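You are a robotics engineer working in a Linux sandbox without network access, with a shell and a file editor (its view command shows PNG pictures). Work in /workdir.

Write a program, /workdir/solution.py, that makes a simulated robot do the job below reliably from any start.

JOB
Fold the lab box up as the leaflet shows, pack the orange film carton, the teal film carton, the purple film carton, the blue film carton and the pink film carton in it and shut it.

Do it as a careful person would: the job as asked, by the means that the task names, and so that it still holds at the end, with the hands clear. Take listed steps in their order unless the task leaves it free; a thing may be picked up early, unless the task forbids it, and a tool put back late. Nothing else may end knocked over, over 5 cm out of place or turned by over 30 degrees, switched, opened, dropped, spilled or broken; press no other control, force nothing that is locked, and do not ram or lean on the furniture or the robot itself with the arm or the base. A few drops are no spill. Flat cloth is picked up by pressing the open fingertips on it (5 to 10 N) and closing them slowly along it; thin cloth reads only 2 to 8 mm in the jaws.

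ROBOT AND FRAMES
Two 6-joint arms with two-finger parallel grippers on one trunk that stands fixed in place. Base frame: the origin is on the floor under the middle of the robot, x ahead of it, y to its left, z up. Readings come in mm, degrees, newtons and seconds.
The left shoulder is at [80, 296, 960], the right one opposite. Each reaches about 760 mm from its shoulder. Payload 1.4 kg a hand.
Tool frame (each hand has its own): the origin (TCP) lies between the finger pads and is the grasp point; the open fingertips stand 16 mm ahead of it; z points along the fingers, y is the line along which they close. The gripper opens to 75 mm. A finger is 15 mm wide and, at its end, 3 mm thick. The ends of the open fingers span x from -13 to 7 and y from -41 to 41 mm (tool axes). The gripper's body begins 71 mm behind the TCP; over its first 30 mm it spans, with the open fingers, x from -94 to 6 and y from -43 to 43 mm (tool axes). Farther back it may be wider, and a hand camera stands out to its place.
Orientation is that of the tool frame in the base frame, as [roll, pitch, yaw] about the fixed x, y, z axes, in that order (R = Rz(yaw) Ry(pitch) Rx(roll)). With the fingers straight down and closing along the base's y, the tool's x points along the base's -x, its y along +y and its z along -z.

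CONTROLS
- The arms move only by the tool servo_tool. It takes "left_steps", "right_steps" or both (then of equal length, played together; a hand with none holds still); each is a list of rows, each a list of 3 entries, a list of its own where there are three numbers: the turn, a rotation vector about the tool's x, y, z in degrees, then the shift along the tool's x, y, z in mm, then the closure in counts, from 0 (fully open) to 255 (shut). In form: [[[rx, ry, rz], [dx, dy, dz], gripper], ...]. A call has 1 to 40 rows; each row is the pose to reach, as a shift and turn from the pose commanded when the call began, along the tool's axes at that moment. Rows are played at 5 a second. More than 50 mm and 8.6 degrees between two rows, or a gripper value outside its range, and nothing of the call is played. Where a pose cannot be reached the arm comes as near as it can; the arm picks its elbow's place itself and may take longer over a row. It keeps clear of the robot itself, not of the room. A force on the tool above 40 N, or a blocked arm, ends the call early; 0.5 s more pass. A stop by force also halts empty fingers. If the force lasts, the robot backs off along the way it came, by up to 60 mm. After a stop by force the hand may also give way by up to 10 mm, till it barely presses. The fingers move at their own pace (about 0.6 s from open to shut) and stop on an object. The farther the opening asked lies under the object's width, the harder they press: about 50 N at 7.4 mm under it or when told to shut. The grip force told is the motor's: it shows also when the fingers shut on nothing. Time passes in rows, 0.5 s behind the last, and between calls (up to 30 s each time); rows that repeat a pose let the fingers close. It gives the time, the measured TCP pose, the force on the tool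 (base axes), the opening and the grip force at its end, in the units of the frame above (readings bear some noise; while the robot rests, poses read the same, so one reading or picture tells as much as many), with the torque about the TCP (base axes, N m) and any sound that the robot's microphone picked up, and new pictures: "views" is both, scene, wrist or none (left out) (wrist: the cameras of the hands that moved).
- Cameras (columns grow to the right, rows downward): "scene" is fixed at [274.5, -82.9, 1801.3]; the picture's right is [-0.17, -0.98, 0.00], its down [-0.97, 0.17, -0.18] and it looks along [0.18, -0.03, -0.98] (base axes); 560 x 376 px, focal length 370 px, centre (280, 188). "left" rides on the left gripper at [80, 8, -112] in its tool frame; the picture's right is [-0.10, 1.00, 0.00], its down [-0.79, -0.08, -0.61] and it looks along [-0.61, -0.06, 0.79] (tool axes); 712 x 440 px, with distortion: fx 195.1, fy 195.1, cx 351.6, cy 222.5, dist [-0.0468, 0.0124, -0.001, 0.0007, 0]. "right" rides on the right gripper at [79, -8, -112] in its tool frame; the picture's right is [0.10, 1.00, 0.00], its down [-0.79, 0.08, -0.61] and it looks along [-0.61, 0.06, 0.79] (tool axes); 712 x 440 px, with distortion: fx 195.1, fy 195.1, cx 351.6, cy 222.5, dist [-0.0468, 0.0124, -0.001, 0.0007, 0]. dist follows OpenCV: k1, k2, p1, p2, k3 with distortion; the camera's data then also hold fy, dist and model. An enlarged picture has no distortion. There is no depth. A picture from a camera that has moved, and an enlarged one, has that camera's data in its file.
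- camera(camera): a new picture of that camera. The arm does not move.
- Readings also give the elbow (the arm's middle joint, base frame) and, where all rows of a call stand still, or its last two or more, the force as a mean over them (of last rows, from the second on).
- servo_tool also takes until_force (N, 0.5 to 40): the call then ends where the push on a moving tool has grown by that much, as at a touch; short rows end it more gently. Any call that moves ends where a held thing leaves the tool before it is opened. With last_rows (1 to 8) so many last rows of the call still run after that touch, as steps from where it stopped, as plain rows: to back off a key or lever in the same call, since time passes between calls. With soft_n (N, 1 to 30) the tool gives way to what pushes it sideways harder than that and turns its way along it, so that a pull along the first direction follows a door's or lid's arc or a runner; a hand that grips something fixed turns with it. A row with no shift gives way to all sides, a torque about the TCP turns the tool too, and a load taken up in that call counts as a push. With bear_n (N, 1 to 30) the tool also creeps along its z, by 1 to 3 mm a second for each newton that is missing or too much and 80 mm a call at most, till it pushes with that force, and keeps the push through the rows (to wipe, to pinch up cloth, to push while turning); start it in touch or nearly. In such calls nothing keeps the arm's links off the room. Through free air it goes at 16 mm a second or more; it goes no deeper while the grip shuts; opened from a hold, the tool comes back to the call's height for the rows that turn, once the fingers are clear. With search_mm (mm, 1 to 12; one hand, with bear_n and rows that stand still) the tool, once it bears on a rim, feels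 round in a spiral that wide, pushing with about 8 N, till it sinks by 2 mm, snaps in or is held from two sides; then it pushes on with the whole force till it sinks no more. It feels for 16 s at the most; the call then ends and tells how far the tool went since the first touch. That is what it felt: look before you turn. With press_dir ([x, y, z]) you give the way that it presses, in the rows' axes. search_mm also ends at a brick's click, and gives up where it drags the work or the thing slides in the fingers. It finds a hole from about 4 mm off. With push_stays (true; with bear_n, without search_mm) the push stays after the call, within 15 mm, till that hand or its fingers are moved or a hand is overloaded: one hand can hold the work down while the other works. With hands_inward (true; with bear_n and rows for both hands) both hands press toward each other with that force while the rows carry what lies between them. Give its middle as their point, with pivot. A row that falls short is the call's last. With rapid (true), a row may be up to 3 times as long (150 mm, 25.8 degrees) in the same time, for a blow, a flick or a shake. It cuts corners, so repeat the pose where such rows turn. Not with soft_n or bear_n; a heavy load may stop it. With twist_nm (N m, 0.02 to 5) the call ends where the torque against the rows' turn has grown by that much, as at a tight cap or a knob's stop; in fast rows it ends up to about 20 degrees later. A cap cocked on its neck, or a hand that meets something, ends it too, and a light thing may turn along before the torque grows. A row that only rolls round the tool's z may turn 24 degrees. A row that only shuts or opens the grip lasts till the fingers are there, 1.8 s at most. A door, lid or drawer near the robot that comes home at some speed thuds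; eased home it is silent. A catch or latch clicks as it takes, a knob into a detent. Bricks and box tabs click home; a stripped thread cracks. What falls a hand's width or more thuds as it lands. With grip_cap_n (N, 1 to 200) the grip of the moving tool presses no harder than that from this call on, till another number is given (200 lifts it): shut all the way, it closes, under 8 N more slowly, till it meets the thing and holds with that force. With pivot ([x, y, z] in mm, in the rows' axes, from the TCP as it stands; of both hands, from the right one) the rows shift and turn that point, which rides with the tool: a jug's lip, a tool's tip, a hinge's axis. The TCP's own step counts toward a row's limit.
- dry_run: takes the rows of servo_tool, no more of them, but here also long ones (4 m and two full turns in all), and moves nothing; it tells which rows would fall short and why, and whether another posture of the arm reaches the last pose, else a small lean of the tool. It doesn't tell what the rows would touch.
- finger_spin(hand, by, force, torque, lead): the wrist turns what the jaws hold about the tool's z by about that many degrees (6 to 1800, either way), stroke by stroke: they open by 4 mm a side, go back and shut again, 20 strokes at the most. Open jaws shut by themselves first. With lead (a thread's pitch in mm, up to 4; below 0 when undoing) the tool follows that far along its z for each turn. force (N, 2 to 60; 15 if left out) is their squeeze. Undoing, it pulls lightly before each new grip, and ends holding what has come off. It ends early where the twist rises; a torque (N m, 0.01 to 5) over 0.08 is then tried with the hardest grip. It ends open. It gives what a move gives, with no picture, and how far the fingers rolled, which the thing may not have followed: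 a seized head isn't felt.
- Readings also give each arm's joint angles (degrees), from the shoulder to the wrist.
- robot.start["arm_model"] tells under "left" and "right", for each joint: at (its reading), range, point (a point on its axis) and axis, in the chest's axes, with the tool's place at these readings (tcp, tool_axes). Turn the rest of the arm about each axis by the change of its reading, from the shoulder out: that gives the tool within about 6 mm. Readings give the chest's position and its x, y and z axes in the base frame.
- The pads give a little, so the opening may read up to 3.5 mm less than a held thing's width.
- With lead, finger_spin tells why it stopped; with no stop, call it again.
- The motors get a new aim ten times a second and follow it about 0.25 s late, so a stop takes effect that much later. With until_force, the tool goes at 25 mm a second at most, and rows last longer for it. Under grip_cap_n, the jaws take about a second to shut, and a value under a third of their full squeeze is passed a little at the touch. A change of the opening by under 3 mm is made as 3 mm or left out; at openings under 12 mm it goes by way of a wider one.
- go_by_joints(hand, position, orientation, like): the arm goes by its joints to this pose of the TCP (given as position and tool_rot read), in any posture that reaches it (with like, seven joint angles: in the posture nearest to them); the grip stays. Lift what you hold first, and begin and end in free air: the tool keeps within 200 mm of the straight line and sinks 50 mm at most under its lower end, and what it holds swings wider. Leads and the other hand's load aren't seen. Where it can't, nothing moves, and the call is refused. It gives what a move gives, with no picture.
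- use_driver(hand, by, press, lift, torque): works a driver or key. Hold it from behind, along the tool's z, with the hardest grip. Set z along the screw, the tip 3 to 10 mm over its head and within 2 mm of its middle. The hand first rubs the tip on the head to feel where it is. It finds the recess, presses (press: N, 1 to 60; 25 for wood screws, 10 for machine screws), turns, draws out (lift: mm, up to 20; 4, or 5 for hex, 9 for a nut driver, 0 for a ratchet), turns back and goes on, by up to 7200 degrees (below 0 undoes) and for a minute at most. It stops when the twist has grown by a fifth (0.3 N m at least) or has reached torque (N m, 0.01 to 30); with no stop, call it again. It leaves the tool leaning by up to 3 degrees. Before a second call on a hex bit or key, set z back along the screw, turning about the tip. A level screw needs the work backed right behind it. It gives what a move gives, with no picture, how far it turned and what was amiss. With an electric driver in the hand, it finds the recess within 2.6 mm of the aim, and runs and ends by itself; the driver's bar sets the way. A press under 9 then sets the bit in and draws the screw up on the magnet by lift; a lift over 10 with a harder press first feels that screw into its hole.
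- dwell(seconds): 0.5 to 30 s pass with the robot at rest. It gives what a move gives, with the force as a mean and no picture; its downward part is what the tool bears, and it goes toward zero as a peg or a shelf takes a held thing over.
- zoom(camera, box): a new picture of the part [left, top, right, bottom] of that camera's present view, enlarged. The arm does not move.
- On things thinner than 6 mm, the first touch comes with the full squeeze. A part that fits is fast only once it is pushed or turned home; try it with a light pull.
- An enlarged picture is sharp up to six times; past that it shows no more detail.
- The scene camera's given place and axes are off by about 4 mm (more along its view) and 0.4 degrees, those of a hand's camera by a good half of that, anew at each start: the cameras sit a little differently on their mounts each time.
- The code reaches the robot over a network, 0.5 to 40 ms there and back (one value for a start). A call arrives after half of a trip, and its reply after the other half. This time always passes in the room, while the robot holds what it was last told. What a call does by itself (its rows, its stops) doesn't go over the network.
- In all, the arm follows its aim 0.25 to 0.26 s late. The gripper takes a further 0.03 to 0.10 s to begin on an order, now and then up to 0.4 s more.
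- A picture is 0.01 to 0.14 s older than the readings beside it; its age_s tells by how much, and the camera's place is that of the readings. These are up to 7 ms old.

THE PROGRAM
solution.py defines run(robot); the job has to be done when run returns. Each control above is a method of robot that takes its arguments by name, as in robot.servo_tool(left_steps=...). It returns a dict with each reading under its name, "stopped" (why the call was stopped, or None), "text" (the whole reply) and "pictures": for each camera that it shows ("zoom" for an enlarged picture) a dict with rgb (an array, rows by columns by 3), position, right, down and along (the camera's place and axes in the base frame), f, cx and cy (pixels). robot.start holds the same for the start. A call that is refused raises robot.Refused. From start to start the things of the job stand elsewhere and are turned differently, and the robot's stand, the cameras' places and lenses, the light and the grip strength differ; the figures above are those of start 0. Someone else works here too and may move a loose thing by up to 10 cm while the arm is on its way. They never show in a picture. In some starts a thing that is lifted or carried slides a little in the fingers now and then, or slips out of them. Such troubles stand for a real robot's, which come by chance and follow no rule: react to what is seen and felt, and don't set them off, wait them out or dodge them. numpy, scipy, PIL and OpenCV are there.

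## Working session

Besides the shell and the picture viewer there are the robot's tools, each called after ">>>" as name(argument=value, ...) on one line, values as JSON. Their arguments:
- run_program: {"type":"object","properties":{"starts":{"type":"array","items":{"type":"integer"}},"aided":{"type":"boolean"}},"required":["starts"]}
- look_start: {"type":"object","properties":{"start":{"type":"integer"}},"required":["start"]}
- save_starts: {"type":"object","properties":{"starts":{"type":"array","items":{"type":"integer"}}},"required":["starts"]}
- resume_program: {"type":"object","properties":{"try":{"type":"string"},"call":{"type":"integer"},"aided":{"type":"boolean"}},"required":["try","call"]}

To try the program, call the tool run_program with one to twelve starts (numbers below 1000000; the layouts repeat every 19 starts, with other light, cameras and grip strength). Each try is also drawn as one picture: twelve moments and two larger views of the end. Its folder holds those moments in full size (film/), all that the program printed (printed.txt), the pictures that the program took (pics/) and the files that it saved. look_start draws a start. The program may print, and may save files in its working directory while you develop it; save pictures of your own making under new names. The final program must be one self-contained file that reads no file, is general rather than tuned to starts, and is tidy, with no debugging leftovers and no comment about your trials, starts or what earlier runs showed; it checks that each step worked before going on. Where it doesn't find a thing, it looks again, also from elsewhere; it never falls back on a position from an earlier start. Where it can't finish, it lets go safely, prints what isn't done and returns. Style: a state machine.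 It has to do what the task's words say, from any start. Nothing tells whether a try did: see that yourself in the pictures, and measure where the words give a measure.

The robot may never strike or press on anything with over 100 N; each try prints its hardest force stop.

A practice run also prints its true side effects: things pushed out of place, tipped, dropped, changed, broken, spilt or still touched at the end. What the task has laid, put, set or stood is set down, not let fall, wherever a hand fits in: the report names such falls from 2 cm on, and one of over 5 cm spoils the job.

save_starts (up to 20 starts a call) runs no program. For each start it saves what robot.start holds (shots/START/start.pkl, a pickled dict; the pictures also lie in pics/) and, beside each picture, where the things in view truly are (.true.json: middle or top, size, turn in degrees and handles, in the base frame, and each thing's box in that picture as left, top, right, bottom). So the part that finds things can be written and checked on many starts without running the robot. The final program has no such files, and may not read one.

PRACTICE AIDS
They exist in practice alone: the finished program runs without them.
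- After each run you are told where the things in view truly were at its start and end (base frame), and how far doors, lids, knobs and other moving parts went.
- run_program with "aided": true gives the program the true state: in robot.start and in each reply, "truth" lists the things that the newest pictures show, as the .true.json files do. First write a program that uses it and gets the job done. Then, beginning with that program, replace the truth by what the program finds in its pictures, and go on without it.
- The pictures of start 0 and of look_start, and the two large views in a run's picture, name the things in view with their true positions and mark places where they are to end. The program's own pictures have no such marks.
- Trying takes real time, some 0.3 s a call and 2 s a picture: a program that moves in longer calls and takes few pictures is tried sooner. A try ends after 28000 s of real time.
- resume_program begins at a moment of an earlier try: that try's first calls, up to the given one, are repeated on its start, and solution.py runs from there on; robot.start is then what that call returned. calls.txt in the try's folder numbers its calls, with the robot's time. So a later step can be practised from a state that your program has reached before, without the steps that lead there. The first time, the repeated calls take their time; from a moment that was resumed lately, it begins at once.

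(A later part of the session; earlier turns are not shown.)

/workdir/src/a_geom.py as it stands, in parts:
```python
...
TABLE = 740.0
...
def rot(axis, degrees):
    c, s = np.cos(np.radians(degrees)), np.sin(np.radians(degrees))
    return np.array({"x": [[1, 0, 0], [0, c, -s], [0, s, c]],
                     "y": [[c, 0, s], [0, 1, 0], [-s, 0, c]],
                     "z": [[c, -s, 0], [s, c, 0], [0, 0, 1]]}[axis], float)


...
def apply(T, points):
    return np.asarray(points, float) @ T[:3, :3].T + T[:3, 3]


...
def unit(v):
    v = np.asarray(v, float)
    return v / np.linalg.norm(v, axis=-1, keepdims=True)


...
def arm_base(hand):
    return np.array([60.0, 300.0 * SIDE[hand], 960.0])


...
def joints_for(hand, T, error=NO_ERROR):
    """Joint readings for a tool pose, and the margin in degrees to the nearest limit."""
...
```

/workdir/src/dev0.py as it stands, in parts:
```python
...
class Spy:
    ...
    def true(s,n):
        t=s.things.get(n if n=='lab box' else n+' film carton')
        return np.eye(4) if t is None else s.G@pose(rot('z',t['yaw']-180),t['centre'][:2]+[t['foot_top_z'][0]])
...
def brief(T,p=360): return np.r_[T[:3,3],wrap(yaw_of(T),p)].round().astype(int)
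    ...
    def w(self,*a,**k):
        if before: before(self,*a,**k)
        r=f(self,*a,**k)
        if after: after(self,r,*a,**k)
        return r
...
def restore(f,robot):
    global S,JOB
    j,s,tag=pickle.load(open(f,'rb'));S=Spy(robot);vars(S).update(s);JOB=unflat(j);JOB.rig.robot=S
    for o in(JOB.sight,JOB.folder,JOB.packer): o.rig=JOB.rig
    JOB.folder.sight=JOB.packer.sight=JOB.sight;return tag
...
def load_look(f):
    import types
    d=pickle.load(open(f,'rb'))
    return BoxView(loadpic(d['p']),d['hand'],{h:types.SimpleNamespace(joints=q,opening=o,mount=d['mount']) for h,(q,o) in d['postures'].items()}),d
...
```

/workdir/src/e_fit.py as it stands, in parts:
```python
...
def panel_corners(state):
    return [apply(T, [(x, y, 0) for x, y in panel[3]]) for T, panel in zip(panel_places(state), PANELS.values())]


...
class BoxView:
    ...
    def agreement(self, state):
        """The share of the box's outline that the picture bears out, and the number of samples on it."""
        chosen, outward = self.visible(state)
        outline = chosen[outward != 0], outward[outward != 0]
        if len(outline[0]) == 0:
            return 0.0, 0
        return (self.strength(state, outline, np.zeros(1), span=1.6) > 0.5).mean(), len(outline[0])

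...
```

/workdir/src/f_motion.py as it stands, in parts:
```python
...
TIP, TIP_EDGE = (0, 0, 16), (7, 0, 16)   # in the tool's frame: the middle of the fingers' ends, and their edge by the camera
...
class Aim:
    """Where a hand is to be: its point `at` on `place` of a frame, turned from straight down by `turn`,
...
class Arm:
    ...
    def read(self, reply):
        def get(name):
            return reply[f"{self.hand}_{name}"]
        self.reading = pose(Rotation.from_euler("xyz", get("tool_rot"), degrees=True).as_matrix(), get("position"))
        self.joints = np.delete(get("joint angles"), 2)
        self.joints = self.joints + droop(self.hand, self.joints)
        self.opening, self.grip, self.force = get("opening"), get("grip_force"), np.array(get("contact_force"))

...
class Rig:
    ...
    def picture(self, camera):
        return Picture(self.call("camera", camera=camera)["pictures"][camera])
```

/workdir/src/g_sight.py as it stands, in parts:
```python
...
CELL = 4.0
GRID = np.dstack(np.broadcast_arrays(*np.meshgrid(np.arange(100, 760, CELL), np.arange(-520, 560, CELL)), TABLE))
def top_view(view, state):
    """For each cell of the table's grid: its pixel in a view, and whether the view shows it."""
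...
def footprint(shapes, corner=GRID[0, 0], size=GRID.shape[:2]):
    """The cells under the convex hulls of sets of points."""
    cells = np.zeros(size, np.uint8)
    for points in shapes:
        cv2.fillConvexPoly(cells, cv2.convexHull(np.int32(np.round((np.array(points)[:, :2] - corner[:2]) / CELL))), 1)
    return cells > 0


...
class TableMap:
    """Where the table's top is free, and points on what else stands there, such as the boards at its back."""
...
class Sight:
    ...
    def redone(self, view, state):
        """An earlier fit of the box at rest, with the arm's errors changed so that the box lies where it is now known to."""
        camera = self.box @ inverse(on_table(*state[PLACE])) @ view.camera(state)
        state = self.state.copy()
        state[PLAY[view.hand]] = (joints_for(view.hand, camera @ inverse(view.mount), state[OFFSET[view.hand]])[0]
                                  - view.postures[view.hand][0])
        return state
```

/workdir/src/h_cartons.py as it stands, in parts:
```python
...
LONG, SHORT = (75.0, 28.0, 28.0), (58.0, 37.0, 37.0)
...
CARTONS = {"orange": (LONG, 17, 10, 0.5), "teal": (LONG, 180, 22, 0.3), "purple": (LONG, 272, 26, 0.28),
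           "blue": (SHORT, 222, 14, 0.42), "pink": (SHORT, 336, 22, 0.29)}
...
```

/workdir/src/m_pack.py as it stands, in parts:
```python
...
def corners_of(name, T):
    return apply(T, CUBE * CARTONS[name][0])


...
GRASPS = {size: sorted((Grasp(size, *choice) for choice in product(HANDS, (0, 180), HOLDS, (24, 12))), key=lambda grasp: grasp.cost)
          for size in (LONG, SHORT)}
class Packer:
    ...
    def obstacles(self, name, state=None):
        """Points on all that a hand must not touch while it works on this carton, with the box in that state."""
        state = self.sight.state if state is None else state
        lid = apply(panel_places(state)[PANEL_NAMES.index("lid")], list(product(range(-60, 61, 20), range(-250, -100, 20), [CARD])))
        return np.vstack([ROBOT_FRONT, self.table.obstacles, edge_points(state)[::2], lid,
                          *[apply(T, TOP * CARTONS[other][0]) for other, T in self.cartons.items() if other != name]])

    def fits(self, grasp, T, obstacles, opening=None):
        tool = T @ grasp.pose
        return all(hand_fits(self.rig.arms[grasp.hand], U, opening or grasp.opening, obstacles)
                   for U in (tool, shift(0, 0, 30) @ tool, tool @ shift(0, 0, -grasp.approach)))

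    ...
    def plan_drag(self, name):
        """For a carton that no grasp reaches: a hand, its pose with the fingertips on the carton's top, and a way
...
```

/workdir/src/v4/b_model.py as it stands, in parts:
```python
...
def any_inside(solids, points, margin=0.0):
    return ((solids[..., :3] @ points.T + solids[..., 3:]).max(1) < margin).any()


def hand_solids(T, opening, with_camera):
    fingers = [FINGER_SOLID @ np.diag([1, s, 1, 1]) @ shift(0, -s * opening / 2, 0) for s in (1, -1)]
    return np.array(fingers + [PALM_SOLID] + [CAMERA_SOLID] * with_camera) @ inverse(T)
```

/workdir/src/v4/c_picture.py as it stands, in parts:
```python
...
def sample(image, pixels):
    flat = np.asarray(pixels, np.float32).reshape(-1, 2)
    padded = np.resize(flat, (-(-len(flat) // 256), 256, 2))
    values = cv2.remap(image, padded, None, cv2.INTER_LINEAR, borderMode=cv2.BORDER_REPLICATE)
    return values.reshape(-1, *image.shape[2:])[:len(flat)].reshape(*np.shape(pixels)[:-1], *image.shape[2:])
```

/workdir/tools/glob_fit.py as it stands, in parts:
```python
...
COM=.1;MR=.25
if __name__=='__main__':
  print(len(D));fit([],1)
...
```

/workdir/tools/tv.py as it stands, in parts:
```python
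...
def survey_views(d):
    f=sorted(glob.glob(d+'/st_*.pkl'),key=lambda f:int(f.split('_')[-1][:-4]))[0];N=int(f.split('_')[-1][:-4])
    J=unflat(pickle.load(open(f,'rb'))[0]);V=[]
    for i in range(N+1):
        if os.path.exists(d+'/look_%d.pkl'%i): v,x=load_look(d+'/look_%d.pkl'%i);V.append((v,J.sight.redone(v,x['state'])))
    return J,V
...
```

View /workdir/view/m.png

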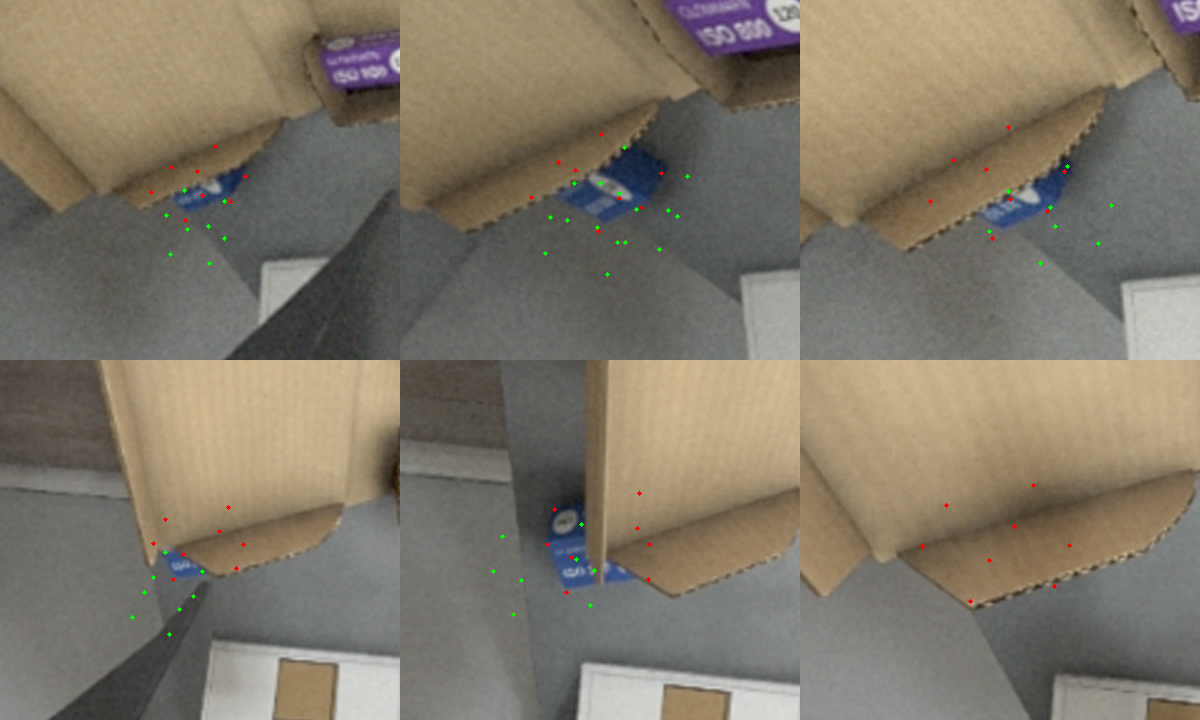

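```bash
cd /workdir && python3 -c "
import cv2,numpy as np
ims=[cv2.imread('runs/113_start11/film/'+f) for f in ('00_0s.png','05_565s.png','10_2049s.png','11_2324s.png')]
print(ims[0].shape)
ims=[cv2.resize(i,(720,int(720*i.shape[0]/i.shape[1]))) for i in ims]
cv2.imwrite('view/m.png',np.vstack([np.hstack(ims[:2]),np.hstack(ims[2:])]))"; sed -n '/^# pack/,$p' runs/113_start11/log.txt | cut -c1-220 | head -60
```

```text
(400, 640, 3)
# pack 861 t=1906
 pick 861 teal l cost 0 [462 367 740  87]
 -> z6,-1
  TEXT 871 stopped in row 7 (left hand): the held thing left the tool; CPM pack>pack>pick
TROUBLE 871 stopped in row 7 (left hand): the held thing left the tool; the commanded pose is now the measured one pack>pack>pick
 search teal
 pick 898 teal l cost 0 [458 369 740 -91]
 -> z5,-2
  look 921 l  0.99 98 [4 1 0] NBE 92/85
 pick 921 purple l cost 0 [400 440 740 -45]
 -> z6,-2
  look 935 l  1.00 96  NBE 92/85
  put 944 True [385 -10 743 -89] [ 4  7  0 -1]
  look 946 l  0.98 105 [-6  1  0] FBE 92/84 NBE 92/85
 pick 946 blue r cost 0 [ 544 -160  740  -90]
  -> no 60.9
 pick 951 blue r cost 0 [ 560 -161  740  -91]
 -> z15,-7
 pick 973 pink l cost 0 [340 404 740 -75]
 -> z18,-1
  put 995 True [268 356 740 -90] [-1  8  0  0]
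 pick 995 blue r cost 0 [ 484 -208  740  -75]
 -> z16,-4
 pick 1017 pink l cost 0 [268 356 740 -90]
 -> z17,2
 pick 1041 blue r cost 0 [ 484 -208  740  -75]
 -> z16,-5
  held 1054 [0. 0. 0.] [0. 0. 0.] [  7   1 -49   2] 0
  TEXT 1055 stopped in row 1 (right hand): the held thing left the tool; CPM pack>lay_down>travel
TROUBLE 1055 stopped in row 1 (right hand): the held thing left the tool; the commanded pose is now the measured one pack>lay_down>travel
 search blue
TROUBLE 1082 the blue carton is not to be seen pack>search
 search blue
TROUBLE 1108 the blue carton is not to be seen pack>search
 search blue
TROUBLE 1134 the blue carton is not to be seen pack>search
TROUBLE 1140 None 
END 1147 t=2323 NW 90 flap 66 back 36 FW 87 NBE 85 FBE 84 NS 89 NFE 90 inner 90 rim 89 front 89 FFE 90 FS 89
```

View /workdir/view/m.png

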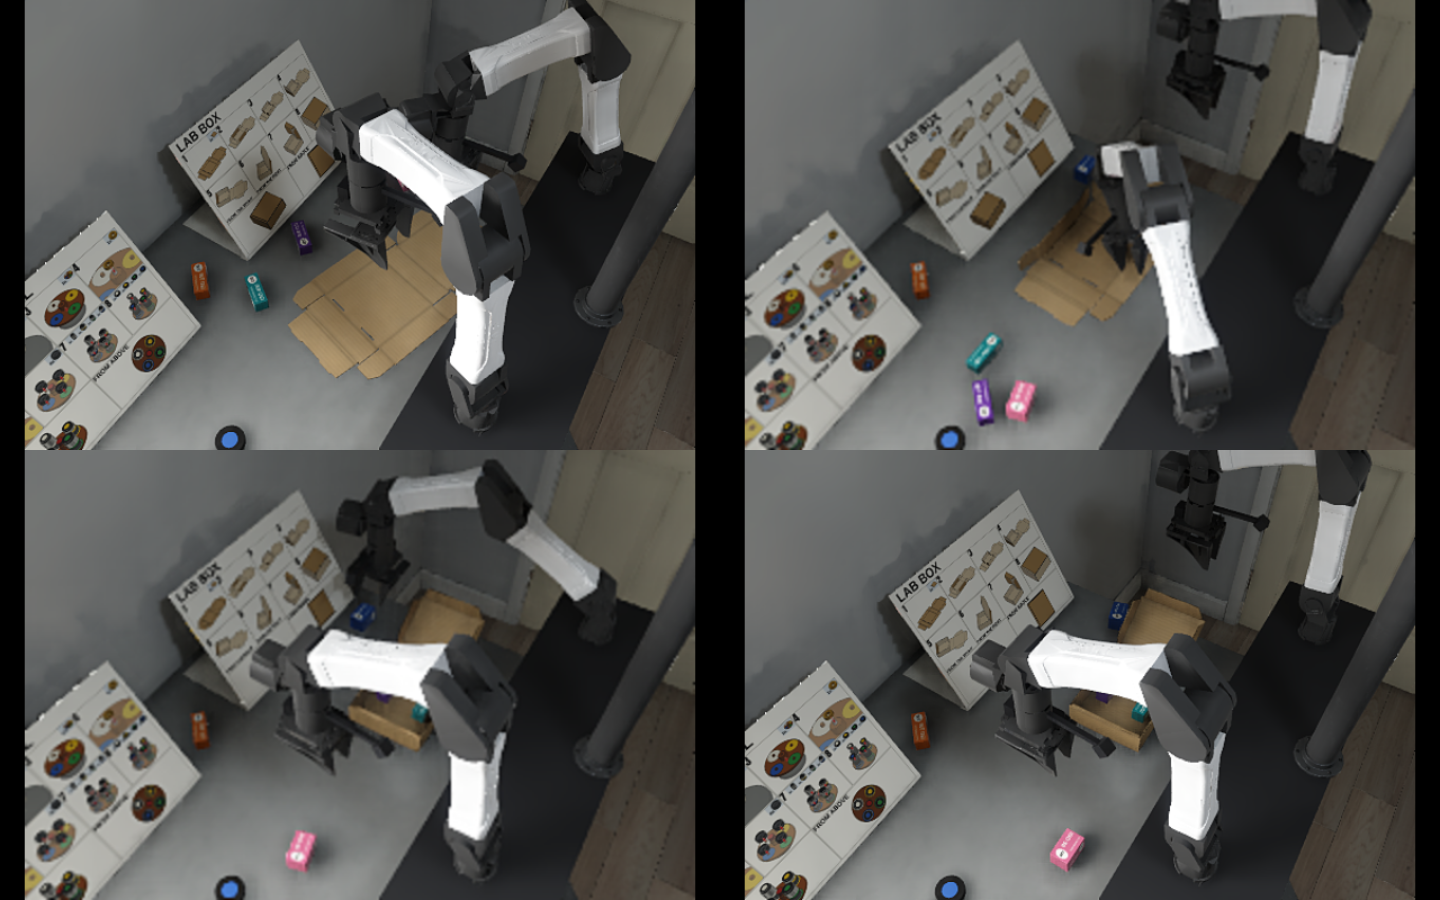

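```bash
cd /workdir && cat tools/env.py; ls runs/113_start11/st_* | sed 's/.*st_//' | sort -n | tr '\n' ' '; cat > /tmp/o.py <<'E'
exec(open('/workdir/tools/env.py').read())
import types
R=types.SimpleNamespace(start={},Refused=Exception)
for f in sys.argv[1:]:
    restore('runs/113_start11/st_%s.pkl'%f,R);p=JOB.packer;name='orange'
    T=p.cartons[name];print(f,brief(T),brief(S.true(name)),JOB.rig.arms['left'].error)
    ob=p.obstacles(name);size=LONG
    g=[(g.hand,g.cost) for g in GRASPS[LONG] if p.fits(g,T,ob)];print('grasps',g[:5],'reach only',[(g.cost) for g in GRASPS[LONG] if p.fits(g,T,ob[:1])][:5])
    print(p.plan_drag(name))
E
python3 /tmp/o.py 66 226 946
```

```text
import os,glob;os.chdir('/tmp')
for f in sorted(glob.glob('/workdir/src/[a-z]_*.py'))+['/workdir/src/dev0.py','/workdir/src/dev1.py']: exec(open(f).read())
os.chdir('/workdir')
66.pkl 88.pkl 110.pkl 130.pkl 152.pkl 155.pkl 182.pkl 226.pkl 249.pkl 288.pkl 303.pkl 381.pkl 396.pkl 456.pkl 535.pkl 565.pkl 594.pkl 820.pkl 861.pkl 878.pkl 921.pkl 946.pkl 951.pkl 973.pkl 995.pkl 1017.pkl 1041.pkl 1062.pkl 1088.pkl 1114.pkl 66 [679 301 740 -40] [676 296 740 137] [ 0.  -1.2  1.   5.  -1.5  1.9 27.3  5.6 -1.8]
grasps [] reach only [38, 74]
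None
226 [679 301 740 -40] [676 296 740 137] [ 0.  -1.2  1.   5.  -1.5  1.9 27.3  5.6 -1.8]
grasps [] reach only [38, 74]
None
946 [679 301 740 -40] [676 296 740 137] [-0.6 -1.   1.2  4.6 -1.5  1.9 27.3  1.2 -0.7]
grasps [] reach only [38, 74]
None
```

```bash
cd /workdir && cat src/f_motion.py src/g_sight.py
```

```text
# ---------------------------------------------------------------- moving the soft arms

STIFFNESS = np.array([80, 80, 80, 10, 10, 10.0])          # N m per radian
STICTION = np.array([0.42, 1.05, 0.78, 0.6, 0.62, 0.6])   # degrees by which a joint trails its command
SAG = np.array([0, 0.17, 0.11, 0.03, 0, 0])
TIP, TIP_EDGE = (0, 0, 16), (7, 0, 16)   # in the tool's frame: the middle of the fingers' ends, and their edge by the camera
WIDEST = 75


class Trouble(Exception):
    """A step did not go as it should."""


def tilt(hand, lean=0.0, yaw=0.0, pitch=0.0):
    """A turn from straight down, mirrored for the right hand. A lean points the fingers towards
    the other hand's side, a pitch points them ahead."""
    return rot("y", -pitch) @ rot("x", -lean * SIDE[hand]) @ rot("z", yaw * SIDE[hand])


class Aim:
    """Where a hand is to be: its point `at` on `place` of a frame, turned from straight down by `turn`,
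    with the fingers at `opening` and that point pushing with `force`."""

    def __init__(self, frame, place, turn, opening, at=TIP, force=(0, 0, 0)):
        rotation = frame[:3, :3] @ turn @ DOWN
        self.at, self.opening = np.array(at, float), opening
        self.pose = pose(rotation, apply(frame, place) - rotation @ self.at)
        self.force = frame[:3, :3] @ np.array(force, float)

    @staticmethod
    def of(T, opening, at=TIP, force=(0, 0, 0)):
        return Aim(np.eye(4), apply(T, at), T[:3, :3] @ DOWN, opening, at, force)

    def rows_from(self, start, pace):
        way = np.linalg.norm(apply(self.pose, self.at) - apply(start.pose, self.at))
        turn = np.linalg.norm(turn_of(start.pose[:3, :3].T @ self.pose[:3, :3]))
        push = np.abs(self.force - start.force) / (1.5, 1.5, 6)
        return int(np.ceil(max(1, way / pace, turn / min(pace / 2, 8), *push) - 0.01))

    def part_from(self, start, s):
        pivot = shift(*self.at)
        T = blend(start.pose @ pivot, self.pose @ pivot, s) @ inverse(pivot)
        return Aim.of(T, self.opening, (1 - s) * start.at + s * self.at, (1 - s) * start.force + s * self.force)


class Arm:
    def __init__(self, hand, reply):
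        self.hand = hand
        self.error = NO_ERROR
        self.heading = np.zeros(6)   # the way each joint last went
        self.read(reply)
        self.forget_command()
        self.mount = inverse(self.reading) @ Picture(reply["pictures"][hand]).place

    def read(self, reply):
        def get(name):
            return reply[f"{self.hand}_{name}"]
        self.reading = pose(Rotation.from_euler("xyz", get("tool_rot"), degrees=True).as_matrix(), get("position"))
        self.joints = np.delete(get("joint angles"), 2)
        self.joints = self.joints + droop(self.hand, self.joints)
        self.opening, self.grip, self.force = get("opening"), get("grip_force"), np.array(get("contact_force"))

    @property
    def pose(self):
        return forward(self.hand, self.joints, self.error)

    def reaches(self, T, margin=3):
        return joints_for(self.hand, T, self.error)[1] > margin

    def raised(self, T, height):
        """A pose lifted till the fingertips are that high over the table, and drawn in till the arm reaches it."""
        T = shift(0, 0, max(TABLE + height - apply(T, TIP)[2], 0)) @ T
        inward = unit((arm_base(self.hand) - T[:3, 3]) * (1, 1, 0))
        poses = (shift(*(inward * way)) @ T for way in range(0, 200, 4))
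        return next((U for U in poses if self.reaches(U, 2)), T)

    def forget_command(self):
        self.command, self.aim = self.reading, Aim.of(self.pose, self.opening)

    def commands(self, aims):
        """The poses to command so that friction, sag and load leave the hand at these aims."""
        last = self.joints
        for aim in aims:
            q = joints_for(self.hand, aim.pose, self.error)[0]
            self.heading = np.clip(self.heading + (q - last) / 0.03, -1, 1)
            T, points, axes = chain(self.hand, q)
            torque = np.cross(axes, apply(T, aim.at) - points) @ aim.force / 1000
            lead = STICTION * self.heading - SAG - droop(self.hand, q) + np.degrees(torque / STIFFNESS)
            last = q
            yield forward(self.hand, np.clip(q + lead, JOINT_RANGE[:, 0] + 1.5, JOINT_RANGE[:, 1] - 1.5))


class Rig:
    """The robot's controls, in terms of aims."""

    def __init__(self, robot):
        self.robot, self.clicks = robot, 0
        self.arms = {hand: Arm(hand, robot.start) for hand in HANDS}

    def call(self, control, **arguments):
        try:
            reply = getattr(self.robot, control)(**arguments)
        except self.robot.Refused as refusal:
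            raise Trouble(f"{control} was refused: {refusal}")
        if "left_position" in reply:
            self.clicks += sum(line.count("click") for line in reply["text"].splitlines() if line.startswith("heard"))
            for arm in self.arms.values():
                arm.read(reply)
        return reply

    def jump(self, hand, T):
        """Go through free air by the joints. This also sets the commanded pose, which drifts, anew."""
        angles = Rotation.from_matrix(T[:3, :3]).as_euler("xyz", degrees=True)
        reply = self.call("go_by_joints", hand=hand, position=T[:3, 3].tolist(), orientation=angles.tolist())
        self.arms[hand].forget_command()
        if reply["stopped"]:
            raise Trouble(reply["stopped"])
        self.arms[hand].command = T

    def travel(self, hand, aim, height=90):
        """Rise to a height over the table, swing across and come down on an aim in free air."""
        arm = self.arms[hand]
        start, end = (arm.raised(a.pose, height) for a in (arm.aim, aim))
        first, last = (joints_for(hand, T, arm.error)[0] for T in (start, end))
        count = int(np.linalg.norm(last - first) / 6) + 2
        swing = [forward(hand, q, arm.error) for q in np.linspace(first, last, count)]
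        if arm.aim.force.any():
            self.move(hand, Aim.of(arm.aim.pose, arm.aim.opening))
        self.move(hand, Aim.of(start, arm.aim.opening), *[Aim.of(T, aim.opening) for T in swing[1:]], aim, pace=30)
        self.jump(hand, arm.command)
        arm.aim = aim

    def rest(self, hand, height=90):
        aim = Aim(np.eye(4), (320, 300 * SIDE[hand], TABLE + 190), np.eye(3), 40)
        if not np.allclose(aim.pose, self.arms[hand].aim.pose, atol=0.5):
            self.travel(hand, aim, height)

    def set_jaws(self, hand, opening, rows=4, **options):
        aim = self.arms[hand].aim
        self.move(hand, *[Aim.of(aim.pose, opening, aim.at, aim.force)] * rows, **options)

    def move(self, hand, *aims, pace=25, **options):
        self.move_together({hand: aims}, pace, **options)

    def move_together(self, paths, pace=25, **options):
        """Lead hands through equally many aims, by at most `pace` mm a row."""
        dense, last = {hand: [] for hand in paths}, {hand: self.arms[hand].aim for hand in paths}
        for aims in zip(*paths.values()):
            count = max(aim.rows_from(last[hand], pace) for hand, aim in zip(paths, aims))
            for hand, aim in zip(paths, aims):
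                dense[hand] += [aim.part_from(last[hand], (k + 1) / count) for k in range(count)]
                last[hand] = aim
        poses = {hand: [self.arms[hand].command, *self.arms[hand].commands(dense[hand])] for hand in paths}
        rows = []
        for k, aims in enumerate(zip(*dense.values())):
            steps = [inverse(p[k]) @ p[k + 1] for p in poses.values()]
            count = 1 + int(max(max(np.linalg.norm(D[:3, 3]) / 48, np.linalg.norm(turn_of(D[:3, :3])) / 8.4)
                                for D in steps))
            rows += [{hand: (blend(poses[hand][k], poses[hand][k + 1], (i + 1) / count), aim)
                      for hand, aim in zip(paths, aims)} for i in range(count)]
        for first in range(0, len(rows), 40):
            self.play(rows[first:first + 40], options)

    def play(self, rows, options):
        steps = {}
        for hand in rows[0]:
            origin = inverse(self.arms[hand].command)
            steps[hand + "_steps"] = [
                [turn_of((origin @ T)[:3, :3]).tolist(), (origin @ T)[:3, 3].tolist(),
                 int(np.clip(round(255 * (1 - aim.opening / WIDEST)), 0, 255))]
                for T, aim in (row[hand] for row in rows)]
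        reply = self.call("servo_tool", **steps, **options)
        for hand, (T, aim) in rows[-1].items():
            self.arms[hand].command, self.arms[hand].aim = T, aim
        if reply["stopped"]:
            for arm in self.arms.values():
                arm.forget_command()
            raise Trouble(reply["stopped"])
        for hand, (T, aim) in rows[-1].items():
            if f"{hand} hand out of reach" in reply["text"]:
                self.arms[hand].forget_command()
                if distance(self.arms[hand].pose, aim.pose) > 20:
                    raise Trouble("a pose was out of reach")

    def wait(self, seconds):
        self.call("dwell", seconds=seconds)

    def picture(self, camera):
        return Picture(self.call("camera", camera=camera)["pictures"][camera])


# ---------------------------------------------------------------- top views of the table

CELL = 4.0
GRID = np.dstack(np.broadcast_arrays(*np.meshgrid(np.arange(100, 760, CELL), np.arange(-520, 560, CELL)), TABLE))


def top_view(view, state):
    """For each cell of the table's grid: its pixel in a view, and whether the view shows it."""
    camera = view.camera(state)
    pixels = view.picture.project(apply(inverse(camera), GRID))
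    shown = view.picture.holds(pixels) & (unit(GRID - camera[:3, 3])[..., 2] < -0.3)
    shown[shown] = first_hit(view.hands(state), camera[:3, 3], GRID[shown]) > 1
    return pixels, shown


def footprint(shapes, corner=GRID[0, 0], size=GRID.shape[:2]):
    """The cells under the convex hulls of sets of points."""
    cells = np.zeros(size, np.uint8)
    for points in shapes:
        cv2.fillConvexPoly(cells, cv2.convexHull(np.int32(np.round((np.array(points)[:, :2] - corner[:2]) / CELL))), 1)
    return cells > 0


def widened(cells, margin):
    return cv2.distanceTransform(np.uint8(~cells), cv2.DIST_L2, 5) * CELL <= margin


def seek_box(view, state, yaws):
    """x, y and yaw at which the box best covers the warm colours of a top view."""
    pixels, shown = top_view(view, state)
    warmth, eye = sample(view.features[..., 0].copy(), pixels), view.camera(state)[:3, 3]
    card = np.float32(shown * (np.clip((warmth - np.percentile(warmth[shown], 25)) / 0.12, 0, 1) - 0.5))
    found, trial = [], state.copy()
    for yaw in yaws:
        trial[PLACE][2] = yaw
        shadows = [eye + (corners - eye) * (TABLE - eye[2]) / np.minimum(corners[:, 2:] - eye[2], -20)
                   for corners in panel_corners(trial)]
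        shape = footprint(shadows, state[PLACE] - 100 * CELL, (201, 201))
        pattern = np.float32(shape - 2.0 * (widened(shape, 24) & ~widened(shape, 5)))
        match = cv2.filter2D(card, -1, pattern, borderType=cv2.BORDER_CONSTANT)
        found.append((match.max(), *GRID.reshape(-1, 3)[match.argmax(), :2], yaw))
    return max(found)[1:]


class TableMap:
    """Where the table's top is free, and points on what else stands there, such as the boards at its back."""

    BOARD_SLOPE = np.tan(np.radians(62))

    def __init__(self, views, blank, cartons):
        """`blank` and `cartons` list the corners of what is known to lie on the table."""
        contrast, count = np.zeros((2, *GRID.shape[:2]))
        solids = np.array([solid(corners, 9) for corners in cartons])
        for view, state in views:
            pixels, shown = top_view(view, state)
            shown[shown] = first_hit(solids, view.camera(state)[:3, 3], GRID[shown]) > 1
            shown = ~widened(~shown | footprint(blank), 12)
            light = np.log(sample(cv2.GaussianBlur(view.picture.rgb, (0, 0), 0.8), pixels) + 8)
            contrast += shown * cv2.morphologyEx(light, cv2.MORPH_GRADIENT, np.ones((3, 3))).max(-1)
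            count += shown
        self.seen, self.edges = count > 0, contrast > 0.11 * count
        x, y = GRID[..., 0], GRID[..., 1]
        rightmost = np.vstack(cartons)[:, 1].min()
        off_right, off_near = self.past_line(-y, x - 500, 250, -rightmost - 15), self.past_line(-x, y, 300, -300)
        off = (y < rightmost if off_right is None else off_right > 0) | (x < 250 if off_near is None else off_near > 0)
        heights = np.zeros_like(x)
        for middle in range(-300, 450, 60):
            past = self.past_line(x, y - middle, 120, 530)
            if past is not None:
                board = (past > 0) & (np.abs(y - middle) < 120)
                foot = binary_opening((self.edges & (np.abs(past - CELL) < 2 * CELL)).any(1), np.ones(9))[:, None]
                off, heights = off | board, np.maximum(heights, board * foot * (past - CELL) * self.BOARD_SLOPE)
        clutter = (contrast > 0.4 * count + 0.2) & ~widened(off, 20) & ~widened(footprint(blank + cartons), 35)
        self.free = ~widened(off, 6) & ~widened(clutter, 24) & ~widened(~self.seen & (y > 330), 10) & (x > 245)
        heights = np.maximum(heights, 70 * ~widened(~clutter, 12))
        self.obstacles = np.dstack([x, y, TABLE + heights])[::2, ::2][((heights > 0) & (heights < 330))[::2, ::2]]

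    def past_line(self, outward, along, span, start):
        """How far each cell lies past the first straight edge that runs across `outward`; None without one."""
        lines = []
        for slope in np.linspace(-0.12, 0.12, 17):
            past = outward + slope * along - start
            cells = self.seen & (np.abs(along) < span) & (past > 0)
            steps = np.int32(past[cells] / CELL)
            shares = np.bincount(steps, self.edges[cells]) / np.maximum(np.bincount(steps), span / CELL)
            lines += [(step - 10 * shares[step], slope, step) for step in np.flatnonzero(shares > 0.75)]
        if not lines:
            return None
        _, slope, step = min(lines)
        return outward + slope * along - start - step * CELL


# ---------------------------------------------------------------- keeping track of the box

PLAY_SPREAD = np.array([0.15, 0.15, 0.2, 0.4, 0.4, 0.4])


def usual_errors(hand):
    """Mean and covariance of an arm's lasting errors. They turn the hand by some degrees,
    but at the arm's home they hardly shift it."""
    T, points, axes = chain(hand, joints_for(hand, pose(DOWN, (350, 300 * SIDE[hand], 950)))[0])
    mixing = np.eye(9)
    mixing[6:, :6] = -np.radians(np.cross(axes, T[:3, 3] - points)).T
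    mixing = mixing * (0.5, 0.5, 0.7, 3, 3, 3, 2, 1.5, 2.5)
    return np.array([0, -1, 0.7, -0.6, 0, 0, 3, 0, 0]), mixing @ mixing.T


class Sight:
    """What is known of the box and of the arms' errors: a Kalman filter on the hand cameras' pictures."""

    def __init__(self, rig):
        self.rig = rig
        self.state = np.zeros(ANGLES.stop)
        spreads = np.r_[NO_ERROR, PLAY_SPREAD, NO_ERROR, PLAY_SPREAD, 99, 99, 30, [0.05] * len(PANELS)]
        self.covariance = np.diag(spreads ** 2)
        for hand, part in OFFSET.items():
            self.state[part], self.covariance[part, part] = usual_errors(hand)
        self.postures = {hand: arm.joints for hand, arm in rig.arms.items()}

    @property
    def box(self):
        return on_table(*self.state[PLACE])

    @property
    def angles(self):
        return dict(zip(PANELS, self.state[ANGLES]))

    def doubt(self, part, spread):
        index = np.arange(ANGLES.stop)[part]
        self.covariance[index, index] += np.square(spread)

    def expect(self, angles, spread=3.0):
        for name, angle in angles.items():
            self.state[ANGLE[name]] = angle
            self.covariance[ANGLE[name]] = self.covariance[:, ANGLE[name]] = 0
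            self.doubt(ANGLE[name], spread)

    def view(self, hand):
        """Take a picture. What was learnt about the play in another posture fades, and folded creases creep."""
        view = BoxView(self.rig.picture(hand), hand, self.rig.arms)
        joints, play = self.rig.arms[hand].joints, PLAY[hand]
        kept = 0.85 * np.exp(-np.linalg.norm(joints - self.postures[hand]) / 60)
        self.postures[hand] = joints
        self.state[play] *= kept
        self.covariance[play] *= kept
        self.covariance[:, play] *= kept
        self.doubt(play, PLAY_SPREAD * np.sqrt(1 - kept ** 2))
        self.doubt(ANGLES, 1.0 * (np.abs(self.state[ANGLES]) > 8))
        return view

    def fit(self, view, prior, moved, loose):
        """First the panels whose angles are known, then each loose one, then all together."""
        covariance = self.covariance.copy()
        covariance[PLACE, PLACE] += np.diag([moved, moved, moved / 3]) ** 2
        weight, firm = np.linalg.inv(covariance), ~CARRIES[[PANEL_NAMES.index(name) for name in loose]].any(0)
        unsure = moved > 9 or covariance.diagonal()[OFFSET[view.hand]][:6].max() > 0.6
        state = view.refine(prior, prior, weight, (30, 18) * bool(unsure) + (9, 4.5, 2.5), firm)[0]
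        for name, (low, high) in loose.items():
            state = view.sweep(state, name, low, high)
        state, information = view.refine(state, prior, weight, (2.5, 1.5))
        return (*view.agreement(state), state, information)

    def look(self, hand, loose=None, moved=3.0, turned_by=30):
        """Fit the box to a new picture. `loose` gives the range of each crease that was worked on, `moved` how far
        the box may have gone. If it is not about there, it is sought all over the table.
        Returns the view, or None if it does not show the box."""
        view, loose = self.view(hand), loose or {}
        for name, (low, high) in loose.items():
            self.expect({name: (low + high) / 2}, (high - low) / 2)
        fits = [self.fit(view, self.state, moved, loose)]
        if fits[0][0] < 0.7:
            elsewhere = self.state.copy()
            elsewhere[PLACE] = seek_box(view, elsewhere, elsewhere[PLACE][2] + np.arange(-turned_by, turned_by + 1, 5))
            fits.append(self.fit(view, elsewhere, 60, loose))
        share, count, state, information = max(fits, key=lambda fit: fit[0])
        self.last = view, state
        if share < 0.55 or count < 20:
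            return None
        self.state, self.covariance = state, np.linalg.inv(information)
        self.rig.arms[hand].error = state[OFFSET[hand]] + 0.6 * np.r_[state[PLAY[hand]], 0, 0, 0]
        return view

    def redone(self, view, state):
        """An earlier fit of the box at rest, with the arm's errors changed so that the box lies where it is now known to."""
        camera = self.box @ inverse(on_table(*state[PLACE])) @ view.camera(state)
        state = self.state.copy()
        state[PLAY[view.hand]] = (joints_for(view.hand, camera @ inverse(view.mount), state[OFFSET[view.hand]])[0]
                                  - view.postures[view.hand][0])
        return state
```

```bash
cd /workdir && cat src/b_model.py | sed -n '1,200p' | grep -n -A28 "def hand_solids" ; cat > /tmp/o.py <<'E'
exec(open('/workdir/tools/env.py').read())
import types
R=types.SimpleNamespace(start={},Refused=Exception)
restore('runs/113_start11/st_226.pkl',R);p=JOB.packer;name='orange';self=p
size, T, obstacles = CARTONS[name][0], self.cartons[name], self.obstacles(name)
hand='left';arm=JOB.rig.arms[hand]
ahead = unit((T[:3, 3] - arm_base(hand)) * (1, 1, 0))
yaws = np.degrees(np.arctan2(ahead[1], ahead[0])) + np.array([0, 12, -12, 25, -25, 40, -40])
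for pitch in (20,32,38,42,45,47.5,50):
    o=[]
    for yaw in yaws:
        tool=Aim(np.eye(4), apply(T, (0, 0, size[2])), rot("z", yaw) @ rot("y", -pitch), 0, TIP_EDGE).pose
        o+=['%.0f%s%s'%(joints_for(hand,tool,arm.error)[1],'T' if apply(tool, [(112, -24, -100), (112, 24, -100)])[:, 2].min() <= TABLE + 16 else '','O' if any_inside(hand_solids(tool,0,True),obstacles) else '')]
    print(pitch,o)
ways = [T[:3, :3] @ rot("z", aside) @ (length, 0, 0) for aside in (0, 17, -17, 35, -35) for length in (100, 70, 45, -45, -70, -100)]
print([(w[:2].round().tolist(),bool(self.table.free[footprint([[T[:3, 3] + w]])].any())) for w in ways if w@ahead<0])
k=3;im=np.zeros((*GRID.shape[:2],3),np.uint8);im[p.table.free]=(60,90,60);im[p.table.edges]+=50
im=cv2.resize(im,None,fx=k,fy=k,interpolation=0)
def px(q): return tuple(np.int32((q[:2]-GRID[0,0,:2])/CELL*k))
for q in p.table.obstacles: cv2.circle(im,px(q),2,(0,int(min(255,(q[2]-740))),255),-1)
for n,U in p.cartons.items(): cv2.polylines(im,[cv2.convexHull(np.int32([px(c) for c in corners_of(n,U)]))],1,(255,255,0))
cv2.imwrite('view/m.png',np.rot90(im[:, :],1)[:, ::-1])
E
python3 /tmp/o.py
```

```text
124:def hand_solids(T, opening, with_camera):
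125-    fingers = [FINGER_SOLID @ np.diag([1, s, 1, 1]) @ shift(0, -s * opening / 2, 0) for s in (1, -1)]
126-    return np.array(fingers + [PALM_SOLID] + [CAMERA_SOLID] * with_camera) @ inverse(T)
20 ['-87O', '-89O', '-89O', '-94O', '-94O', '-103O', '-103O']
32 ['15O', '12O', '13O', '-1O', '-1O', '-35O', '-35O']
38 ['36O', '35O', '35O', '29O', '29O', '11O', '11O']
42 ['46O', '44O', '44O', '39O', '39O', '25O', '25O']
45 ['52O', '50O', '50O', '45O', '45O', '32O', '32O']
47.5 ['56O', '55O', '55O', '49O', '49O', '37O', '37O']
50 ['60O', '59O', '59O', '53O', '53O', '41O', '41O']
[([-35.0, 29.0], False), ([-54.0, 45.0], False), ([-77.0, 64.0], False), ([-41.0, 18.0], False), ([-64.0, 27.0], False), ([-92.0, 39.0], False), ([-25.0, 38.0], False), ([-38.0, 59.0], False), ([-55.0, 84.0], False), ([-45.0, 4.0], False), ([-70.0, 6.0], False), ([-100.0, 9.0], False), ([-12.0, 43.0], False), ([-18.0, 68.0], False), ([-26.0, 97.0], False)]
```

View /workdir/view/m.png

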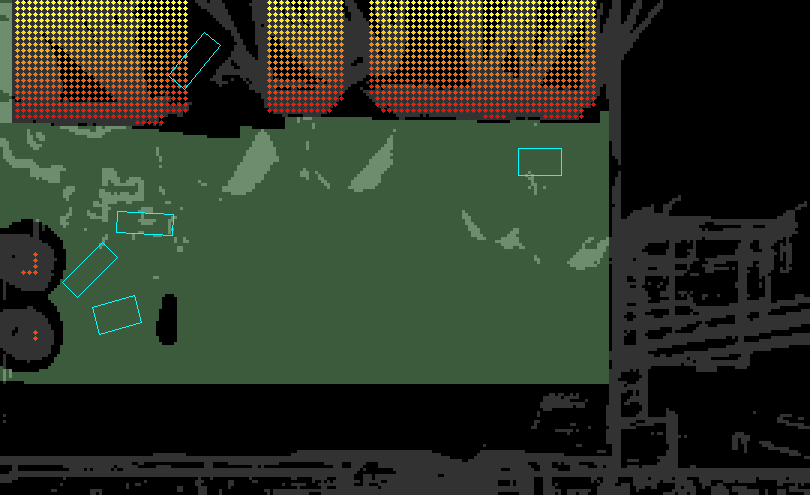

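```bash
cd /workdir && ls shots | tr '\n' ' '; python3 - <<'E'
import json,glob
for s in range(19):
    th={}
    for f in glob.glob('shots/%d/**/*.true.json'%s,recursive=True):
        d=json.load(open(f));d=d if isinstance(d,list) else d.get('things',d)
        for t in d: th[t['name']]=t
    if s==11: print([ (n,t) for n,t in th.items() if 'lab box' not in n and 'carton' not in n][:3])
    print(s,[(n.split()[0],[round(v) for v in t['centre'][:2]],round((t['yaw']+90)%180-90)) for n,t in th.items() if 'film carton' in n and t['centre'][0]>570])
E
ls tools; for d in runs/1[01]*; do [ -f $d/look_5.pkl -o -f $d/look_6.pkl ] && echo -n "${d#runs/} "; done
```

```text
0 1 10 11 12 13 14 15 16 17 18 2 3 4 5 6 7 8 9 0 [('teal', [630, 189], 89), ('purple', [604, 58], 5), ('pink', [727, -179], 44)]
1 [('teal', [584, 69], -78), ('purple', [585, -30], -62)]
2 [('teal', [655, 147], 85), ('purple', [631, 19], 16), ('blue', [611, -170], -50), ('pink', [720, -283], 7)]
3 [('orange', [604, 83], 18), ('pink', [624, -52], 89)]
4 [('teal', [627, 211], -11)]
5 []
6 [('teal', [584, 156], -6)]
7 [('orange', [585, 394], -26), ('teal', [626, 60], -79)]
8 []
9 []
10 [('orange', [599, 272], 31)]
[]
11 [('orange', [676, 296], -43)]
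12 [('orange', [643, 248], 26), ('teal', [616, -1], 43), ('blue', [587, 91], -44), ('pink', [645, -114], 15)]
13 []
14 [('pink', [598, -271], 32)]
15 [('pink', [593, -268], 38)]
16 []
17 [('orange', [577, 151], -70), ('teal', [582, 30], 82)]
18 [('purple', [585, -269], 5)]
bare.py
boxx.py
cal.py
cam.py
camfit.py
colfit.py
dry.py
ed.py
env.py
errfit.py
fr.py
free.py
glob_fit.py
hand.py
handrect.py
kinfit.py
lay2.py
layouts.py
mont.py
ov.py
pics.py
plot.py
pnp0.py
rect.py
replay.py
s1.py
shots.py
slides.py
sweep.py
t1.py
t2.py
t3.py
t4.py
tv.py
105_start0 105_start2 105_start4 107_start11 107_start19 107_start2 107_start4 107_start7 107_start8 108_start1 108_start19 108_start2 111_start11 111_start19 111_start3 111_start4 111_start7 111_start8 113_start10 113_start11 113_start13 113_start5 113_start6 113_start9 
```

```bash
cd /workdir && cat tools/free.py tools/dry.py | cut -c1-260
```

```text
exec(open('/workdir/tools/env.py').read())
out=[]
for r in sys.argv[1:]:
  R=pickle.load(open('view/replay_%s.pkl'%r,'rb'))
  for n,st in R.items():
    v,d=load_look('runs/%s/look_%d.pkl'%(r.replace('_','_start'),n));h=d['hand'];st=st.copy()
    if v.agreement(st)[0]<.9 or n<10 or 'pack' in d['where'] or 'press_tabs' in d['where']: continue
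    for k in d['seen']: st[ANGLE[k]]=d['ang'][k]
    sp=np.full(len(st),1e-3);sp[PLAY[h]]=8;s,I=v.refine(st,st,np.diag(sp**-2.),(4.5,2.5,1.5,1.5));C=np.linalg.inv(I)[PLAY[h],PLAY[h]]
    t=d['things']['lab box'];B=on_table(*t['centre'][:2],t['yaw']-180);T,p,a=v.tool(s,h);J=np.r_[np.radians(np.cross(a,T[:3,3]-p)).T,a.T]
    q=qd=v.postures[h][0]
    for _ in range(3): q=qd-droop(h,q)
    out.append(dict(r=r,n=n,h=h,q=q,T=B@inverse(on_table(*s[PLACE]))@T,C=J@C@J.T,B=B,g=v.agreement(s)[0],where=d['where'],mount=v.mount))
pickle.dump(out,open('view/free.pkl','wb'));print(len(out),np.median([np.sqrt(d['C'].diagonal()) for d in out],0)*10)
exec(open('/workdir/tools/env.py').read())
import types
LAY=pickle.load(open('view/layouts.pkl','rb'));FULL=sys.argv[1]=='full'
seen={};LOW=[]
def log(*a):
    if a[0]=='  TIGHT':
        for n,v in a[2].items(): seen.setdefault(a[3],{})[n]=min(v,seen.get(a[3],{}).get(n,0))
def setarm(a,T,o): a.joints=joints_for(a.hand,T)[0];a.reading=T;a.opening=max(o,HELD[0]);a.grip=30
HELD=[2.5]
HP=np.array([(x,y,z) for x,y,z in FINGER]);HP=np.array([a+(b-a)*s for a in HP for b in HP for s in(0,.25,.5)])
PP=np.array([(x,y,z) for x in(-94,14) for y in(-56,56) for z in range(-58,-160,-8)]+[(112,y,z) for y in(-24,24) for z in(-100,-120,-145)])
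def _play(self,rows,options):
    for row in rows:
        for h,(T,aim) in row.items():
            if FULL:
                P=apply(aim.pose,np.vstack([PP]+[(HP+(0,aim.opening/2,0))*(1,s,1) for s in(1,-1)]))
                if PHASE[0]: LOW.append(P[P[:,2]<783])
            if any(f.name=='travel' for f in traceback.extract_stack()) and any_inside(hand_solids(aim.pose,aim.opening,True),edge_points(JOB.sight.state),1) and apply(aim.pose,TIP)[2]>770: seen.setdefault(where(),{})['BOX']=1
    for h,(T,aim) in rows[-1].items():
        a=self.arms[h];a.command,a.aim=T,aim;setarm(a,shift(0,0,max(0,-1-tip_height(aim.pose,aim.opening)))@aim.pose,aim.opening)
    if options.get('grip_cap_n')==12: self.clicks+=1
    if 'grip_cap_n' in options: HELD[0]=33 if options['grip_cap_n']<12 else 2.5;a.opening=max(aim.opening,HELD[0])
Rig.call=lambda *a,**k:{'stopped':None,'text':''}
def look(self,hand,loose=None,*a,**k):
    w=where()
    for n in loose or {}:
        self.state[ANGLE[n]]=min(self.angles[n]+14,40) if 'lift>' in w else {'flap':62,'back':33,'lid':0 if 'bend' in w else 65,'inner':7}.get(n,90)
    return True
Sight.look=look;Packer.check_box=lambda *a:0
Packer.camera_view=lambda *a:(0,0);Packer.in_hand=lambda s,h,n,held:held
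def sightings(p,c,n): return [(1,JOB.packer.cartons[n])]
PHASE=[0];S=types.SimpleNamespace(n=0)
wrapm(Job,'fold_sides',None,lambda s:PHASE.__setitem__(0,1));wrapm(Job,'pack',None,lambda s:PHASE.__setitem__(0,0))
wrapm(Packer,'pick',None,lambda s,n,g:out.append('%s:%s%d'%(n[:2],g.hand[0],g.cost)));wrapm(Packer,'pull',None,lambda s,n,h,t,w:out.append('DRAG %s%s'%(n[:2],w[:2].round())))
def wd(self): out.append('TROUBLE %s'%sys.exc_info()[1]);raise Halt
Job.withdraw=wd
if not FULL:
    def skip(self):
        self.sight.state[PLACE]=*PACK_AT,0;self.sight.state[ANGLES]=90;self.sight.expect({'floor':0,'back':33,'lid':0,'flap':62});out.append('|')
        for h in HANDS: self.rig.arms[h].aim=Aim(np.eye(4),(320,300*SIDE[h],930),np.eye(3),40);self.rig.arms[h].command=self.rig.arms[h].aim.pose;setarm(self.rig.arms[h],self.rig.arms[h].aim.pose,40)
        return 'pack'
    Job.fold_sides=skip;Job.shut=lambda s:'done'
_print=print
for s in map(int,sys.argv[2:] or range(19)):
    R=types.SimpleNamespace(start=pickle.load(open('shots/%d/start.pkl'%s,'rb')));JOB=Job(R);L=LAY[s];out=[];t0=time.time()
    for h in HANDS: a=JOB.rig.arms[h];setarm(a,pose(DOWN,(320,300*SIDE[h],946)),40);a.forget_command()
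    JOB.sight.state[PLACE]=*L['lab box'][0][:2],wrap(L['lab box'][1]-180)
    JOB.packer.cartons={n:on_table(*L[n+' film carton'][0][:2],L[n+' film carton'][1]) for n in CARTONS}
    f=glob.glob('view/table_%d.pkl'%s);C=np.array([T[:2,3] for T in JOB.packer.cartons.values()])
    JOB.packer.table=types.SimpleNamespace(**pickle.load(open(f[0],'rb'))) if f else types.SimpleNamespace(obstacles=np.zeros((0,3)),free=(GRID[...,0]>250)&(GRID[...,0]<max(585,np.sort(C[:,0])[-2]+20))&(GRID[...,1]<375)&(GRID[...,1]>min(-250,C[:,1].min()-20)))
    print=lambda *a:None
    try: JOB.run('clear_space')
    except Halt: pass
    print=_print;print(s,*out,'%.0fs'%(time.time()-t0))
    for k,v in seen.items(): print('    ',k,v)
    seen.clear()
if FULL:
    P=np.vstack(LOW)
    print([(y,*np.percentile(P[abs(P[:,1]-y)<20,0],(0,100)).astype(int).tolist()) for y in range(-400,440,40) if (abs(P[:,1]-y)<20).any()],P[:,1].min(),P[:,1].max())
```

```bash
cd /workdir && cat > tools/tm.py <<'E'
exec(open('/workdir/tools/env.py').read())
import types
R=types.SimpleNamespace(start={},Refused=Exception)
def survey(r):
    d='runs/'+r.replace('_','_start');n=min(int(f.split('_')[-1][:-4]) for f in glob.glob(d+'/st_*.pkl'))
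    restore(d+'/st_%d.pkl'%n,R);V=[]
    for k in range(n+1):
        if os.path.exists(d+'/look_%d.pkl'%k):
            v,dd=load_look(d+'/look_%d.pkl'%k)
            if v.agreement(dd['state'])[0]>.55: V.append((v,JOB.sight.redone(v,dd['state'])))
    return V
def draw(V,tm,cartons,k=2):
    acc=np.zeros((*GRID.shape[:2],3));cnt=np.zeros(GRID.shape[:2])
    for v,s in V:
        px,sh=top_view(v,s);acc+=sh[...,None]*sample(v.picture.rgb,px)/v.picture.rgb.mean();cnt+=sh
    im=np.uint8(np.clip(110*(acc/np.maximum(cnt,1)[...,None])**.8,0,255));im[tm.edges,2]=200;im=cv2.resize(im[...,::-1],None,fx=k,fy=k,interpolation=0).copy()
    def px(q): return tuple(np.int32((q[:2]-GRID[0,0,:2])/CELL*k))
    cv2.drawContours(im,cv2.findContours(cv2.resize(np.uint8(tm.free),None,fx=k,fy=k,interpolation=0),cv2.RETR_LIST,1)[0],-1,(0,255,0))
    for q in tm.obstacles: cv2.circle(im,px(q),0,(0,0,255),-1)
    for n,U in cartons.items(): cv2.polylines(im,[cv2.convexHull(np.int32([px(c) for c in corners_of(n,U)]))],1,(0,255,255))
    return np.rot90(im,1)[:,::-1].copy()
if __name__=='__main__':
    ims=[]
    for r in sys.argv[1:]:
        V=survey(r);p=JOB.packer
        tm=TableMap(V,panel_corners(JOB.sight.state),[corners_of(*i) for i in p.cartons.items()])
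        im=draw(V,tm,p.cartons)[:210];cv2.putText(im,r,(5,200),0,.6,(255,255,255),2);ims.append(im)
    while len(ims)%3: ims.append(ims[0]*0)
    cv2.imwrite('view/m.png',np.vstack([np.hstack(ims[i:i+3]) for i in range(0,len(ims),3)]))
E
time python3 tools/tm.py 107_11 111_11 113_11 105_0 111_19 108_1 108_2 111_3 111_4 113_5 113_6 111_7 111_8 113_9 113_10 113_13
```

```text
real	0m12.191s
user	0m20.895s
sys	0m0.413s
```

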